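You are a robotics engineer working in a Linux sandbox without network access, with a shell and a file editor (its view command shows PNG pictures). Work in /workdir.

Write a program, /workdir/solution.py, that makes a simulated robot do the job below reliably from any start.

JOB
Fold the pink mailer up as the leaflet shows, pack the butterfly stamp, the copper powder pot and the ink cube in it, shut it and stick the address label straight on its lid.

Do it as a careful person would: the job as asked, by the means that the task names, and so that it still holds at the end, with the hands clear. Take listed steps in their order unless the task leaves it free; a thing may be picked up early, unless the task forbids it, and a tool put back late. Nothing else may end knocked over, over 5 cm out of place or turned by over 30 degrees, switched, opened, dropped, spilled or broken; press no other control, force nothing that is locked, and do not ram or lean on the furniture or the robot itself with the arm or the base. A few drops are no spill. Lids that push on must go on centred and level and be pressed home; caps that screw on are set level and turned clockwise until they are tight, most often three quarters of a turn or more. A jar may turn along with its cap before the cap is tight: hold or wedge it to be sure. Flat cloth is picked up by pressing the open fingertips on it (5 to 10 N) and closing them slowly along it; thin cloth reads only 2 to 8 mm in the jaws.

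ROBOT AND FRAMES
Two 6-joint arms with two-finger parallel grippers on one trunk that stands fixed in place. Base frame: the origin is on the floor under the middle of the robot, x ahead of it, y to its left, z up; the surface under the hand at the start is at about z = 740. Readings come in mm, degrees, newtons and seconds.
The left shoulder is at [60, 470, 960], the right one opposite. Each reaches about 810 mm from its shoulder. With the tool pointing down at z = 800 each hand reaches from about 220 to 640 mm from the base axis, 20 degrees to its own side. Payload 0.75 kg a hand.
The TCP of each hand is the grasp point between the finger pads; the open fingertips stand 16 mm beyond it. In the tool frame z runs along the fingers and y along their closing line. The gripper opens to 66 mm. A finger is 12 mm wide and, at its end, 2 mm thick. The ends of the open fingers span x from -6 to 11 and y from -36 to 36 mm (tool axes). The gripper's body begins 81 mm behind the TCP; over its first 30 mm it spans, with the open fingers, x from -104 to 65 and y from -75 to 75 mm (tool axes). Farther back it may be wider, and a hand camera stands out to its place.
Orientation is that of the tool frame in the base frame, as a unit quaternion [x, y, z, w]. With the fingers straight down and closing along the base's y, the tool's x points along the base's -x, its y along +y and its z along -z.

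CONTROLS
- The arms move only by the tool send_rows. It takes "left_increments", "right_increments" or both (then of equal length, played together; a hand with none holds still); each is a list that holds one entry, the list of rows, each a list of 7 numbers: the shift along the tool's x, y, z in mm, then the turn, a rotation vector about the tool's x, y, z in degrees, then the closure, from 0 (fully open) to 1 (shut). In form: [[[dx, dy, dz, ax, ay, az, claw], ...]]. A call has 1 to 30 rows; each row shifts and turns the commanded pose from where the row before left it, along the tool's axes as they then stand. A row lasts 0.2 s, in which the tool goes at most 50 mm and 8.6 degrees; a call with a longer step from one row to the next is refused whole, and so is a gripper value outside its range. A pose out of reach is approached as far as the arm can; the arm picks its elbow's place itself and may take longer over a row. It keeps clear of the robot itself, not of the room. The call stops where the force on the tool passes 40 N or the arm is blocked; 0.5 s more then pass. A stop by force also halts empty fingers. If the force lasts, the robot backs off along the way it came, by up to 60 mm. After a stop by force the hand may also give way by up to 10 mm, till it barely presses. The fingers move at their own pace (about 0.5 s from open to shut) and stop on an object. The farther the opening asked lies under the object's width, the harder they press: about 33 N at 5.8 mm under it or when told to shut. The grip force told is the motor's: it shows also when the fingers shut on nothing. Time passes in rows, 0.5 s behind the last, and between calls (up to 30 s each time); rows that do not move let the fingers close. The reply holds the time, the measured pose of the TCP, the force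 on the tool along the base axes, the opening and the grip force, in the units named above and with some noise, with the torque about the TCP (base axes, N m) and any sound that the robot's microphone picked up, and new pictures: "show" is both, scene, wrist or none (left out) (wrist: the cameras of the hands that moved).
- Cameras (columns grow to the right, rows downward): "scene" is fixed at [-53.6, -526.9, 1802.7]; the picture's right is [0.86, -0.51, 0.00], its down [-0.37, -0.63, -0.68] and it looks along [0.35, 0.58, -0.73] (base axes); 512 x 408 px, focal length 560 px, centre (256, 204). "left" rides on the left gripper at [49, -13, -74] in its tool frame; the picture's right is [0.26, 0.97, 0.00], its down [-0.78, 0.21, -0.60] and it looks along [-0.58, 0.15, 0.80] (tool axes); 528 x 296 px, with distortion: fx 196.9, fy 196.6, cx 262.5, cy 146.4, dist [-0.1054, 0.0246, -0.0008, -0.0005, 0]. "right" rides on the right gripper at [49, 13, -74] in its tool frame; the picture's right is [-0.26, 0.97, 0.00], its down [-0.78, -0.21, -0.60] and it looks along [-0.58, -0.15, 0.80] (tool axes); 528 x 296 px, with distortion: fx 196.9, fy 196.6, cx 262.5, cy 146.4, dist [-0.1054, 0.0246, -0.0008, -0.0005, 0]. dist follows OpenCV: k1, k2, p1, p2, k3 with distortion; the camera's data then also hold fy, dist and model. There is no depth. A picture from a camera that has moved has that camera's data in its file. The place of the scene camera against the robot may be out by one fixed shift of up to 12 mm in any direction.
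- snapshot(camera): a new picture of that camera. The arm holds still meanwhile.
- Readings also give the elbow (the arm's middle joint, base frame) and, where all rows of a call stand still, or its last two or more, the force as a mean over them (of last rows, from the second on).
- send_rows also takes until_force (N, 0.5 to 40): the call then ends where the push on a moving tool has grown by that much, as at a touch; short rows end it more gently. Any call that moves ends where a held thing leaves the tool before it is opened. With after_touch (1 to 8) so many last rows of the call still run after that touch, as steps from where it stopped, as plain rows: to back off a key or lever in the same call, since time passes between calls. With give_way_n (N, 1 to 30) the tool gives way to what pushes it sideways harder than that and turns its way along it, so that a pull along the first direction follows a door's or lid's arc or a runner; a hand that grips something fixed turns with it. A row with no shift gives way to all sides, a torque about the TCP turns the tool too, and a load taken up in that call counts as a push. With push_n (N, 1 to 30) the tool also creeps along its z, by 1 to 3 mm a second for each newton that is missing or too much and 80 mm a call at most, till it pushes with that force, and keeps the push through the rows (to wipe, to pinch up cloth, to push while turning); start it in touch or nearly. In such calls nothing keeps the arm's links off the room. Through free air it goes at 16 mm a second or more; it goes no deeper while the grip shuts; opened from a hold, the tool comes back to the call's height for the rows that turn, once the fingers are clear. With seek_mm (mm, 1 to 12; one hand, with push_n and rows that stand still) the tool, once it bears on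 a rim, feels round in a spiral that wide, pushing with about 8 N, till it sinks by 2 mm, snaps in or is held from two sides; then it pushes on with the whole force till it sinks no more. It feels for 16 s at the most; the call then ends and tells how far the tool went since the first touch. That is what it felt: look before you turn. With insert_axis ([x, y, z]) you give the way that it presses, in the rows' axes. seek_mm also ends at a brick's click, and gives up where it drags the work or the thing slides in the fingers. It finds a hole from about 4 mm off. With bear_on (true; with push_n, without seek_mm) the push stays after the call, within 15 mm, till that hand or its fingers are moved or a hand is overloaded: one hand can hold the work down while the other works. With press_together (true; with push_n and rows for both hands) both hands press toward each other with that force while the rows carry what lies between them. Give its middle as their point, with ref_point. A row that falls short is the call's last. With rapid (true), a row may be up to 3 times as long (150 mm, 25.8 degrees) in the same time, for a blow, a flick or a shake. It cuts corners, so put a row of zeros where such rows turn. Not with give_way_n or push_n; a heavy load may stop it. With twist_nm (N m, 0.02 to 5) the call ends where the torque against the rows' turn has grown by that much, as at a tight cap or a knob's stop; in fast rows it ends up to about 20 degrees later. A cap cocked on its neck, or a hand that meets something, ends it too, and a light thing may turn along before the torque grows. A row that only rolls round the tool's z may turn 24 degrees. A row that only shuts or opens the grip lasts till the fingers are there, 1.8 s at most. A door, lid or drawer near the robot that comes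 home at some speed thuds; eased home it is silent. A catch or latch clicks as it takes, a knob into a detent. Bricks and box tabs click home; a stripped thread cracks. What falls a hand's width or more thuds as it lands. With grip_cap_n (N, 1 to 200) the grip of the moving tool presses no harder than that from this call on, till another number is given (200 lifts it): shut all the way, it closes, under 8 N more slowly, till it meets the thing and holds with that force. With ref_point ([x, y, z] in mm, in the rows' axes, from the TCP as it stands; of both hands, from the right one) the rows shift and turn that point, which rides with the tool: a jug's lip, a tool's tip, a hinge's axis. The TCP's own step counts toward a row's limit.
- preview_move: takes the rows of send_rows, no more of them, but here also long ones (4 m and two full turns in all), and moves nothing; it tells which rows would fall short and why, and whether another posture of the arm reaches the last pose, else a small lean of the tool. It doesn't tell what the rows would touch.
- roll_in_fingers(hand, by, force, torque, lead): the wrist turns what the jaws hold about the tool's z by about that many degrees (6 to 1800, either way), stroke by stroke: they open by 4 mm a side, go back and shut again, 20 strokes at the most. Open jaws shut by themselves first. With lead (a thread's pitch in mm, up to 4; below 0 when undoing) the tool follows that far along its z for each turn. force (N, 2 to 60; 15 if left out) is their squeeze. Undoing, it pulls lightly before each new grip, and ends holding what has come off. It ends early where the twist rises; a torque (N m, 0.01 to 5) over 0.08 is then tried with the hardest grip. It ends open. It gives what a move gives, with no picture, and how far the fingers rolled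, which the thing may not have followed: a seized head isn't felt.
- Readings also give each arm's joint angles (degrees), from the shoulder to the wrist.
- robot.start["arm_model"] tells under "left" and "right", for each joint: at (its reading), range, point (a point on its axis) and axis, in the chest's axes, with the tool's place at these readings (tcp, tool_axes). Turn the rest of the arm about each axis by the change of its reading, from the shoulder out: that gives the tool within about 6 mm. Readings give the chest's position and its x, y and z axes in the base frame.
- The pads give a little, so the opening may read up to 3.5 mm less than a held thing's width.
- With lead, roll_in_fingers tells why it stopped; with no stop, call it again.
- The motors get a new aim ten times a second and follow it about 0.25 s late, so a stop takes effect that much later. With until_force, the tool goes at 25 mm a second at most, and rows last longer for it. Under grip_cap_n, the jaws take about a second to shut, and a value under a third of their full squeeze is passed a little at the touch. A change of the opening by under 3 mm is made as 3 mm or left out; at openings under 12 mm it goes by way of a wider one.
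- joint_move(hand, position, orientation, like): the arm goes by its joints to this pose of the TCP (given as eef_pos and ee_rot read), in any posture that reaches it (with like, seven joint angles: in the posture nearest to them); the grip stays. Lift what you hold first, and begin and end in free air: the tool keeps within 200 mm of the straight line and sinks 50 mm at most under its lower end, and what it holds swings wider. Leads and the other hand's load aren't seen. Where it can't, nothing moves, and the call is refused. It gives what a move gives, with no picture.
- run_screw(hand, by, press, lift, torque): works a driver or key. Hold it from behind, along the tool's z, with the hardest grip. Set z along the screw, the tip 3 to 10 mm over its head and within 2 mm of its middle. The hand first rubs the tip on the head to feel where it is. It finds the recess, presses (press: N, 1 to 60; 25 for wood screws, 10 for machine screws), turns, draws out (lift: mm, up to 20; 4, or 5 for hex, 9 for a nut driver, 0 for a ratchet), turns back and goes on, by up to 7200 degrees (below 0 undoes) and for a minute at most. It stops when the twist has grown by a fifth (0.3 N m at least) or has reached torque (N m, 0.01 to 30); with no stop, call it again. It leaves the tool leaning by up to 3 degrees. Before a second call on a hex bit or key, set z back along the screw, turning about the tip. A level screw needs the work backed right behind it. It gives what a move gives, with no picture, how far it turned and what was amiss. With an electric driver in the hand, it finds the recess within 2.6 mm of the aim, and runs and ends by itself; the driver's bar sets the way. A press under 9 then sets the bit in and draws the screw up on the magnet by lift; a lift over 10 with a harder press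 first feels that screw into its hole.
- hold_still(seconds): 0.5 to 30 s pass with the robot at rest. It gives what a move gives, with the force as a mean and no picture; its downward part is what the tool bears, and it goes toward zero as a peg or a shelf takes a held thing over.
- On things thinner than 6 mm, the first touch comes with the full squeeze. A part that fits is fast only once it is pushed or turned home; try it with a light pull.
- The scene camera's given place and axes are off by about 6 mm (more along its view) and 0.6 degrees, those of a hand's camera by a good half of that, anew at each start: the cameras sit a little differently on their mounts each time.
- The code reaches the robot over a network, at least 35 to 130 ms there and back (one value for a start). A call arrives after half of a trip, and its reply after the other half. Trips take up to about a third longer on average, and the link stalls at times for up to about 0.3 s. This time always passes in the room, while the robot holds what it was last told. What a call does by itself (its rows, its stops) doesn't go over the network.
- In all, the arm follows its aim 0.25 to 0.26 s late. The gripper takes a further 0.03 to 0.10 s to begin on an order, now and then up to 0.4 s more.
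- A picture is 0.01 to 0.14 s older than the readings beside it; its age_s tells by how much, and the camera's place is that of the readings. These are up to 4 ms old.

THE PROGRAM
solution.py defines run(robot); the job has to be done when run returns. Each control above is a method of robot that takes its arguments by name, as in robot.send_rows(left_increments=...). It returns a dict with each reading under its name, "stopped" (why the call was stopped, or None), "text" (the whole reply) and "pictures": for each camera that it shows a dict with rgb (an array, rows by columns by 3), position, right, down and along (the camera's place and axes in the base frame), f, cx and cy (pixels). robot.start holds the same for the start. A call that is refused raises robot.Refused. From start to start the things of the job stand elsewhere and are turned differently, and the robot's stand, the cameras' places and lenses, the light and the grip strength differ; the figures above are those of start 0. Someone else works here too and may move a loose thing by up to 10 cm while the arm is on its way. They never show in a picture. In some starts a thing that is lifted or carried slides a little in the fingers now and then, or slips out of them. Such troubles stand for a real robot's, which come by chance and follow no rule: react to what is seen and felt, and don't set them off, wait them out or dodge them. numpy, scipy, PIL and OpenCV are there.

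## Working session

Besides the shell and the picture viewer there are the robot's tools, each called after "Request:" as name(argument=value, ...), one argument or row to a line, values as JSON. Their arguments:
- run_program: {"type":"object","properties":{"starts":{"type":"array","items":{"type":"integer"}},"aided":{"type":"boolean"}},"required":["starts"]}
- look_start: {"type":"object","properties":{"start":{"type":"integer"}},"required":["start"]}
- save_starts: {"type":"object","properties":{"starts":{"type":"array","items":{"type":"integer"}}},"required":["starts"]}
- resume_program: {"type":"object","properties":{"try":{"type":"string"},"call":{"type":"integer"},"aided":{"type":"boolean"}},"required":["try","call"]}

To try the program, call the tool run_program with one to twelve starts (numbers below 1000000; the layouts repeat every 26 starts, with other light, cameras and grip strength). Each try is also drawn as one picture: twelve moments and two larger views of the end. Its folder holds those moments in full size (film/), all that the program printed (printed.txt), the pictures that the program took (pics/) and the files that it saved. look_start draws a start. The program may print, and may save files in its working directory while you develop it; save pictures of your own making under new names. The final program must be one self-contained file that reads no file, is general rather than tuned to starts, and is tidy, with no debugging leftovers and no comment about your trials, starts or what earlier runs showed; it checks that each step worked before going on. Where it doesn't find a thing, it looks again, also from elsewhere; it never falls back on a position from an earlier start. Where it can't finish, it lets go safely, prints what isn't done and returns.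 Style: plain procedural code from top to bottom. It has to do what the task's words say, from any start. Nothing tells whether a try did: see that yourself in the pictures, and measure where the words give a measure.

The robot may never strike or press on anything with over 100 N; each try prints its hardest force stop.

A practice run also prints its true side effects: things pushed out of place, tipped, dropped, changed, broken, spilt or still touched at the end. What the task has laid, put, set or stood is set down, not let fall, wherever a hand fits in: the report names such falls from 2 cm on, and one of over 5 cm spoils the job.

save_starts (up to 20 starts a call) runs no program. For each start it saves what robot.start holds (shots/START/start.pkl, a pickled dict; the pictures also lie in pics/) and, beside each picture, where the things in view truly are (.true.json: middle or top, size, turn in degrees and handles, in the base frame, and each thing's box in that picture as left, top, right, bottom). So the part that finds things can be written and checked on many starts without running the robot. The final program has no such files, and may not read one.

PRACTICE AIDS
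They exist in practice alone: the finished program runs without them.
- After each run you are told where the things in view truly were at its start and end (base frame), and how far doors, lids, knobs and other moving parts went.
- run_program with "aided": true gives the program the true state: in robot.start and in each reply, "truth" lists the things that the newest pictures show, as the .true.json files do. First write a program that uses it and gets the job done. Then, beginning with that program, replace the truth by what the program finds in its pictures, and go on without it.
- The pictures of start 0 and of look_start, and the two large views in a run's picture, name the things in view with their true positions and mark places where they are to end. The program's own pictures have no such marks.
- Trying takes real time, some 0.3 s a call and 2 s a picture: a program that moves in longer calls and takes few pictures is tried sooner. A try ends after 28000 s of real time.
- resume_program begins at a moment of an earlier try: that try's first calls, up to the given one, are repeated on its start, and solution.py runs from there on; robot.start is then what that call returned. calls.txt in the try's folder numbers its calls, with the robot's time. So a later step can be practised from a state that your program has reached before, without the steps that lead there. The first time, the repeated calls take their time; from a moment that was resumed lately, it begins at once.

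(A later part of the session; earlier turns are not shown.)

```bash
cd /workdir && cat dev/e17.py && cat b.sh
```

```text
def heading(az):
    return np.array([np.cos(np.radians(az)), np.sin(np.radians(az)), 0])

def way(az, up=0.0):
    """Unit vector in the base frame for an azimuth counted from the box's u."""
    return heading(S['place'][2] + az) * np.cos(np.radians(up)) + UP * np.sin(np.radians(up))

def arc(hinge, az, angle, radius, ahead=0.0):
    """Point on a flap's arc; az is the direction in which it folds over."""
    a = np.radians(angle)
    return at(*(np.array([hinge[0], hinge[1], radius * np.sin(a)]) + (ahead - radius * np.cos(a)) * heading(az)))

def pitched(R, angle):
    """Hand axes turned about the box's u, tip toward the lid."""
    return rotv(np.radians(angle) * way(0)) @ R

def sideways(h, tilt=30, pitch=0):
    return pitched(lean(90 + 90 * SIDE[h], tilt, 90 * SIDE[h]), pitch)

def pin(h, u, v, R, force=17, height=12):
    if S[h]['push'].any():
        rise(h, height + 2)
        settle(h, key(at(u, v, height), R, 0))
    else:
        descend(h, key(at(u, v, height), R, 0))
    glide(h, [key(at(u, v, CARD), R), key(at(u, v, CARD), R, 0, -force * UP)], 3)

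def shift(h, xy):
    p, R = aimed(h)
    glide(h, [key(p + np.r_[np.array(xy) - S['place'][:2], 0], R, None, S[h]['push'])], 4)
    S['place'][:2] = xy

def lift_edge(h, hinge, az, length, R):
    """Raise a flat flap by the friction of a finger pressed against its edge."""
    descend(h, key(arc(hinge, az, 0, length + 6) + 8 * UP, R, 66, finger=1))
    glide(h, [key(arc(hinge, az, 0, length + 6) - 2.5 * UP, R, 66, finger=1), key(arc(hinge, az, 0, length) - 2 * UP, R, 66, finger=1),
              key(arc(hinge, az, 0, length, 12), R, 66, finger=1)], 2)
    print(' touch', local(h, toe(R)), S['reply'][h + '_wrist_force'])
    glide(h, [key(arc(hinge, az, a, length, 12), R, 66, finger=1) for a in range(5, 56, 5)], 3)
    state(' lifted %s' % local(h, toe(R)), h)
    glide(h, [key(arc(hinge, az, a, length + r), R, 66, finger=1) for a, r in ((50, 14), (25, 12), (8, 8))])

def fold_ear(h):
    s = SIDE[h]
    az, hinge, length = 90 + 90 * s, (s * 84.8, 74), 48.4
    lift_edge(h, hinge, az, length, sideways(h, 8))
    keys = [key(arc(hinge, az, a, length, 4) - min(14, length * np.sin(np.radians(a)) - 6) * UP, sideways(h, 8), 66 - 36 * (a - 25) / 65, finger=1) for a in np.linspace(25, 90, 9)]
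    keys += [key(arc(hinge, az, a, 34) + 2 * UP, sideways(h, 8 + 17 * (a - 90) / 90), 30, finger=1) for a in np.linspace(105, 180, 8)]
    glide(h, keys, 6)
    glide(h, [key(arc(hinge, az, a, 34 + (180 - a) / 4), sideways(h, 25), 30, finger=1) for a in np.linspace(165, 90, 6)], 8)
    rise(h)
    S['fold'][h + ' back ear'] = 91; expect(h + ' back ear', 80)

def flaps(h):
    s = SIDE[h]
    pin(other(h), -s * 34, 42, sideways(other(h), 20)); look('pinned'); place_truth()
    fold_ear(h); pin(other(h), -s * 36, -18, sideways(other(h), 20)); look('back ear', 'scene', h); place_truth()
    lift_edge(h, (s * 148.1, -18), 90 + 90 * s, 52.2, sideways(h, 8)); rise(h); S['fold'][h + ' inner'] = 27; look('side', 'scene', h)

def s_known():
    known(); park('left'); park('right')

def s_right():
    flaps('right')

def s_left():
    rise('left'); travel('left', key(at(-200, 0, 150), sideways('left', 10)))
    flaps('left')

def ear_key(h, wall, offset, roll, width=None, down=0):
    """Key of a hand that has a back ear, its tilt being the wall's angle less `offset`."""
    a = np.radians(wall)
    p = at(SIDE[h] * 84.8, 51.5 + 26 * np.cos(a) - 20 * np.sin(a), 1.4 + 26 * np.sin(a) + 20 * np.cos(a))
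    return key(p, pitched(lean(90, 0, roll), wall - offset), width, -down * UP)

def take_ear(h, wall, offset, roll):
    descend(h, ear_key(h, wall, offset, roll, 33))
    grip(h, 0); assert 'MOCK' in globals() or S[h]['width'] > 1
    S['ear'] = [wall, offset, roll]

def turn_ear(h, wall, down):
    glide(h, [ear_key(h, a, *S['ear'][1:], 0, down) for a in np.linspace(S['ear'][0], wall, 6)[1:]], 4, 4)
    S['ear'][0] = S['fold']['back'] = wall

def let_go(h, width=26, back=60):
    p, R = aimed(h)
    glide(h, [key(p, R)])
    grip(h, width)
    glide(h, [key(p - back * R[:, 2], R)], 15)
    rise(h)

def s_raise():
    rise('right'); travel('right', key(at(150, -90, 160), lean(120, 15, -90))); look(None, 'scene', 'right'); place_truth()
    take_ear('left', 0, 8, 0); turn_ear('left', 70, 6); look('stroke 1', 'scene', 'left')
    turn_ear('left', 12, 4); let_go('left'); look('rocked', 'scene', 'left', 'right'); place_truth()

def s_front():
    h, az = 'right', 90
    R = lean(az + 15, 34, -90)
    R0 = lean(az + 15, 20, -90); travel(h, key(at(26, -112, 120), R0, 56, finger=1))
    glide(h, [key(at(26, -112, 45), R0, 56, finger=1), key(at(26, -106, 10), lean(az + 15, 26, -90), 66, finger=1), key(at(22, -78, 8), R, 66, finger=1)], 8); look('under', 'scene', h)
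    S['fold']['back'] = 25
    pin('left', -10, 0, sideways('left', 33), 20, 40); look('pinned %s' % local('left'), 'scene', h); place_truth()
    hinge = (22, -51.5)
    keys = [key(arc(hinge, az, a, min(42, 28 + a / 5), 0) + 2 * UP, lean(az + 15 + a / 4, 38 - a / 8, -90), 66 - a / 3, finger=1) for a in np.linspace(30, 102, 6)]
    glide(h, keys, 6); state('fold %s %s' % (local(h, toe(R, S[h]['width'])), local('left')), h)
    glide(h, [key(arc(hinge, az, a, r), keys[-1][1], 40, finger=1) for a, r in ((60, 46), (42, 56), (42, 70))], 8)
    S['fold']['front'] = 42; expect('front wall', 25)
    rise(h); look('front', 'scene', 'right'); place_truth()

def s_front2():
    h, hinge, az = 'right', (14, -51.5), 90
    R = sideways(h)
    travel(h, key(at(14, -108, 110), R, 0))
    pin('left', -10, 33, sideways('left', 30, 9), 20); look('pinned', 'scene', 'right'); place_truth()
    settle(h, key(at(14, -108, 20), R))
    glide(h, [key(arc(hinge, az, a, 54, -7) - 14 * UP, R) for a in (42, 55, 70, 85)]
          + [key(arc(hinge, az, a, 44, -4) + 2 * UP, R) for a in np.linspace(100, 180, 7)]); state('fold %s' % local(h), h)
    glide(h, [key(arc(hinge, az, 180, 44, -4) + 2 * UP, R, 0, -8 * UP)], 3); state('fold %s %s' % (local(h), local('left')), h)
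    glide(h, [key(arc(hinge, az, a, 44 + (180 - a) / 4), R) for a in np.linspace(165, 90, 6)], 8)
    S['fold']['front'] = 88; rise(h, 90); look('front', 'scene', 'right'); place_truth()

def front_ear(h):
    s, o = SIDE[h], other(h)
    def sweep(a, z=16):
        return key(at(s * (84.8 + 33 * np.cos(np.radians(a))), -51.5 + 33 * np.sin(np.radians(a)), z), sideways(h, np.interp(a, (20, 80), (8, 24)), np.interp(a, (20, 90, 150), (22, 0, -12))))
    R = sweep(0)[1]
    travel(h, key(at(s * 110, -106, 100), R, 0))
    pin(o, 0, -29, sideways(o, 28)); look(None, 'scene', h); place_truth(); shift(o, (385, 0))
    glide(o, [key(aimed(o)[0], sideways(o, 28, 5), 0, S[o]['push'])], 3, 3); look(' propped %s' % local(o), 'scene', h); place_truth()
    glide(h, [key(at(s * 108, -106, 70), R), key(at(s * 108, -96, 16), R)], 15, free=True)
    glide(h, [sweep(a) for a in range(-40, 36, 15)] + [sweep(a) for a in np.linspace(50, 162, 8)]); state(' sweep %s' % local(h), h)
    S['fold'][h + ' front ear'] = 85; expect(h + ' front ear', 80)
    glide(h, [sweep(135, 20), sweep(110, 45), sweep(90, 80)], 8)

def s_ears():
    rise('left', 90)
    front_ear('right'); look('ear', 'scene', 'right'); place_truth()
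    rise('left'); look(None, 'scene', 'right', 'left'); place_truth()
    front_ear('left'); look('ear', 'scene', 'left'); place_truth()

def bump(h):
    s = SIDE[h]
    R = sideways(h, 24, 15)
    descend(h, key(at(s * 45, -80, 44), R, 0))
    glide(h, [key(at(s * 45, -54, 44), R)], 3); state(' bumped', h)
    glide(h, [key(at(s * 45, -72, 48), R), key(at(s * 50, -72, 100), R)], 10); state(' free', h)

def s_bump():
    pin('right', 5, 5, sideways('right', 28)); look(None, 'scene', 'left'); place_truth()
    bump('left'); shift('right', (364, -24)); look('ready', 'scene', 'left'); place_truth()

def s_hold():
    pin('left', -44, 6, sideways('left', 30)); rise('right'); look('swapped', 'scene', 'right', 'left'); place_truth()
    take_ear('right', 26, 46, 180); look('taken', 'scene', 'right'); turn_ear('right', 30, 6)
    rise('left'); travel('left', key(at(-170, -30, 130), sideways('left', 25, 12))); turn_ear('right', 82, 11); look('held', 'scene', 'left'); place_truth()

def facing(h, tilt=0):
    return sideways(h, tilt, 19 - tilt / 6)

def raise_side(h, v=-20):
    s = SIDE[h]
    az, hinge = 90 + 90 * s, (s * 88.2, v)
    R = facing(h, 30)
    descend(h, key(at(s * 204, v, 8), R, 66, finger=1))
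    glide(h, [key(at(s * 180, v, 8), R, 66, finger=1)] + [key(arc(hinge, az, a, 88), R, 66, finger=1) for a in (15, 30)], 4)
    glide(h, [key(arc(hinge, az, a, 88), R, 66, finger=1) for a in (45, 60, 75, 88)]); state(' raising %s' % local(h, toe(R)), h)
    glide(h, [key(arc(hinge, az, a, r), R, 66, finger=1) for a, r in ((65, 95), (48, 115), (45, 165))], 8)
    S['fold'].update({h + ' outer': 34})

def roll(h, v=-14):
    s = SIDE[h]
    def lead(x, z, tilt, w):
        return key(at(s * x, v, z), facing(h, tilt), w, finger=-1)
    def show(tag):
        state(' %s %s %.1f %s' % (tag, local(h, toe(R, -S[h]['width'])), S[h]['width'], S['reply'][h + '_wrist_force']), h)
    descend(h, lead(176, 52, 34, 14))
    R = aimed(h)[1]
    glide(h, [lead(88.2 + 76 * np.cos(np.radians(a)), 1.4 + 76 * np.sin(np.radians(a)), 33 - (a - 45) / 8, 14 + (a - 45) / 4) for a in np.linspace(45, 108, 6)] + [lead(57, 60, 25, 36)])
    if h == 'left':
        turn_ear('right', 95, 11)
    glide(h, [lead(*k) for k in ((51, 45, 25, 42), (53, 26, 18, 38), (60, 15, 9, 29))], 3); show('curled')
    z = where(h, toe(R, -S[h]['width']))[0][2] - TABLE + 4
    glide(h, [lead(61, z, 8, 28), lead(74, z + 2, 1, 14), lead(79, z + 2, 0, 0)], 3); grip(h, 0); show('pinched')
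    grip(h, 0, grip_cap_n=10)
    p, R0 = where(h)
    for f in (10, 18):
        glide(h, [key(p, R0, 0, -f * UP)], 3); show('slid')
    glide(h, [key(where(h)[0], R0, 0)], 3)
    grip(h, 33, grip_cap_n=200); show('opened')
    S['fold'].update({h + ' outer': 90, h + ' top': 90, h + ' inner': 90})

def seat(h, v=-16):
    R = facing(h)
    p = at(SIDE[h] * 83.5, v, 57)
    rise(h, 75); settle(h, key(p + 12 * UP, R, 0))
    for f in (13, 22):
        glide(h, [key(p, R, 0, -f * UP)], 3); state(' press %d %s %s' % (f, local(h), S['reply'][h + '_wrist_force']), h)
    rise(h, 75)

def s_side():
    raise_side('left'); look(None, 'scene', 'left'); place_truth()

def s_roll():
    roll('left'); seat('left')

def wall_key(h, v, z=30, width=None, down=0):
    return key(at(SIDE[h] * 85, v, z), facing(h), width, -down * UP)

def s_swap():
    let_go('right', 22, 12); S['fold']['back'] = 89; look('let go', 'scene', 'left', 'right'); place_truth()
    descend('left', wall_key('left', -14, 26, 24), 70); grip('left', 0)
    glide('left', [wall_key('left', -14, 26, 0, 8)], 3); shift('left', (360, 30)); look('held', 'scene', 'left', 'right'); place_truth()

def s_side2():
    raise_side('right'); look(None, 'scene', 'right'); place_truth()

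def s_roll2():
    roll('right'); seat('right'); let_go('left'); look('tray', 'scene', 'left', 'right')

LID = 54.5

def astride(h):
    return lean(90 + 90 * SIDE[h], 35, 180)

def hold_lid(h):
    goal = key(at(SIDE[h] * 10, LID, 134), astride(h), 40)
    descend(h, goal, 225); grip(h, 0)
    glide(h, [key(goal[0], goal[1], 0, -6 * UP)], 3)

def wing_key(h, a, r=30):
    u, v = 76.8 + r * np.cos(np.radians(a)) + 5 * np.sin(np.radians(a)), LID - r * np.sin(np.radians(a))
    w = max(0, LID + 4 - v)
    return key(at(SIDE[h] * u, v + w / 2, 116), astride(h), w)

def fold_wing(h):
    descend(h, wing_key(h, -40, 38), 170)
    glide(h, [wing_key(h, a) for a in (-15, 0, 15, 30, 45)]); state(' wing %s' % local(h), h)
    glide(h, [wing_key(h, a) for a in (60, 75, 90, 105, 120)]); state(' wing %s' % local(h), h)
    glide(h, [wing_key(h, a) for a in (135, 150, 165, 175)]); grip(h, 0); look(' squeezed %s %s' % (local(h), S[h]['width']), 'scene', h)

def leave_wing(h):
    glide(h, [wing_key(h, a, r) for a, r in ((175, 30), (150, 30), (120, 30), (90, 30), (55, 36), (40, 60))], 8)
    rise(h, 170); S['fold'][h + ' wing'] = 90

def s_wing1():
    S['fold'].update({'lid': -1.5}); look(None, 'scene'); place_truth()
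    rise('left', 225); hold_lid('left'); look('held %s' % S['left']['width'], 'scene', 'left'); place_truth()
    rise('right', 170); fold_wing('right')

def s_wing2():
    p, R = aimed('right'); glide('right', [key(p, R, 0, -6 * UP)], 3)
    let_go('left', 30, 110); look('swapped', 'scene', 'left'); place_truth()
    fold_wing('left'); leave_wing('left'); leave_wing('right'); look('wings', 'scene', 'left', 'right'); place_truth()

def tuck_key(h, lid, tuck, depth=33, press=0, u=0):
    R = sideways(h, 20, 18)
    a, b = np.radians(lid), np.radians(lid + tuck)
    normal = way(90, lid + tuck)
    p = at(u, 52.4 - 100.1 * np.sin(a) - depth * np.sin(b), 54.5 + 100.1 * np.cos(a) + depth * np.cos(b))
    return key(p + (1.4 + 6 * abs(R[:, 0] @ normal) - press) * normal, R, 0)

def s_close():
    h = 'right'
    R = sideways('left', 35)
    descend('left', key(at(-86, 5, 68), R, 0), 130); glide('left', [key(at(-86, 5, 56), R), key(at(-86, 5, 56), R, 0, -20 * UP)], 3)
    look('pinned', 'scene', 'left'); place_truth()
    rise(h, 220); descend(h, tuck_key(h, -7, 0, 36), 220)
    for part in ([(a, 0, 37) for a in range(0, 91, 9)], [(90, 15, 38, 9), (89, 35, 38, 13)], [(86, 55, 37, 13), (80, 72, 36, 12)],
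                 [(70, 85, 34, 11), (58, 100, 32, 10), (54, 112, 31, 9)], [(62, 112, 30, 8), (74, 107, 28, 7)]):
        glide(h, [tuck_key(h, *k) for k in part], 4); look(' lid %s' % local(h), 'scene', h)
    glide(h, [tuck_key(h, 74, 107, 26, -14), tuck_key(h, 74, 107, -30, -14)], 6); look(' free', 'scene', h)
    R = aimed(h)[1]
    glide(h, [key(at(0, -28, 115), R), key(at(0, -32, 80), R), key(at(0, -34, 56), R)], 5); look(' down %s' % local(h), 'scene', h)
    glide(h, [key(at(0, -34, 55), R, 0, -10 * UP)], 3); look(' pressed %s' % local(h), 'scene', h)
    rise(h, 130); rise('left', 130); look('shut', 'scene', 'left', 'right')

def run(robot):
    staged(robot, [s_known, s_right, s_left, s_raise, s_front, s_front2, s_ears, s_bump, s_hold, s_side, s_roll, s_swap, s_side2, s_roll2, s_wing1, s_wing2, s_close])
#!/bin/bash
# b.sh exp start [checkpoint] : build and check on the mock
cd /workdir; cat dev/lib.py dev/dbg.py dev/$1.py > solution.py
CKF=$3 python3 dev/mock.py ${2:-5} solution.py $V 2>&1 | tail -${T:-4}
if [ -n "$3" ]; then echo "CK = '$(base64 -w0 $3)'" >> solution.py; python3 -c "import pickle,sys; d=pickle.load(open('$3','rb')); print('resume at call', d['n'])"; fi
```

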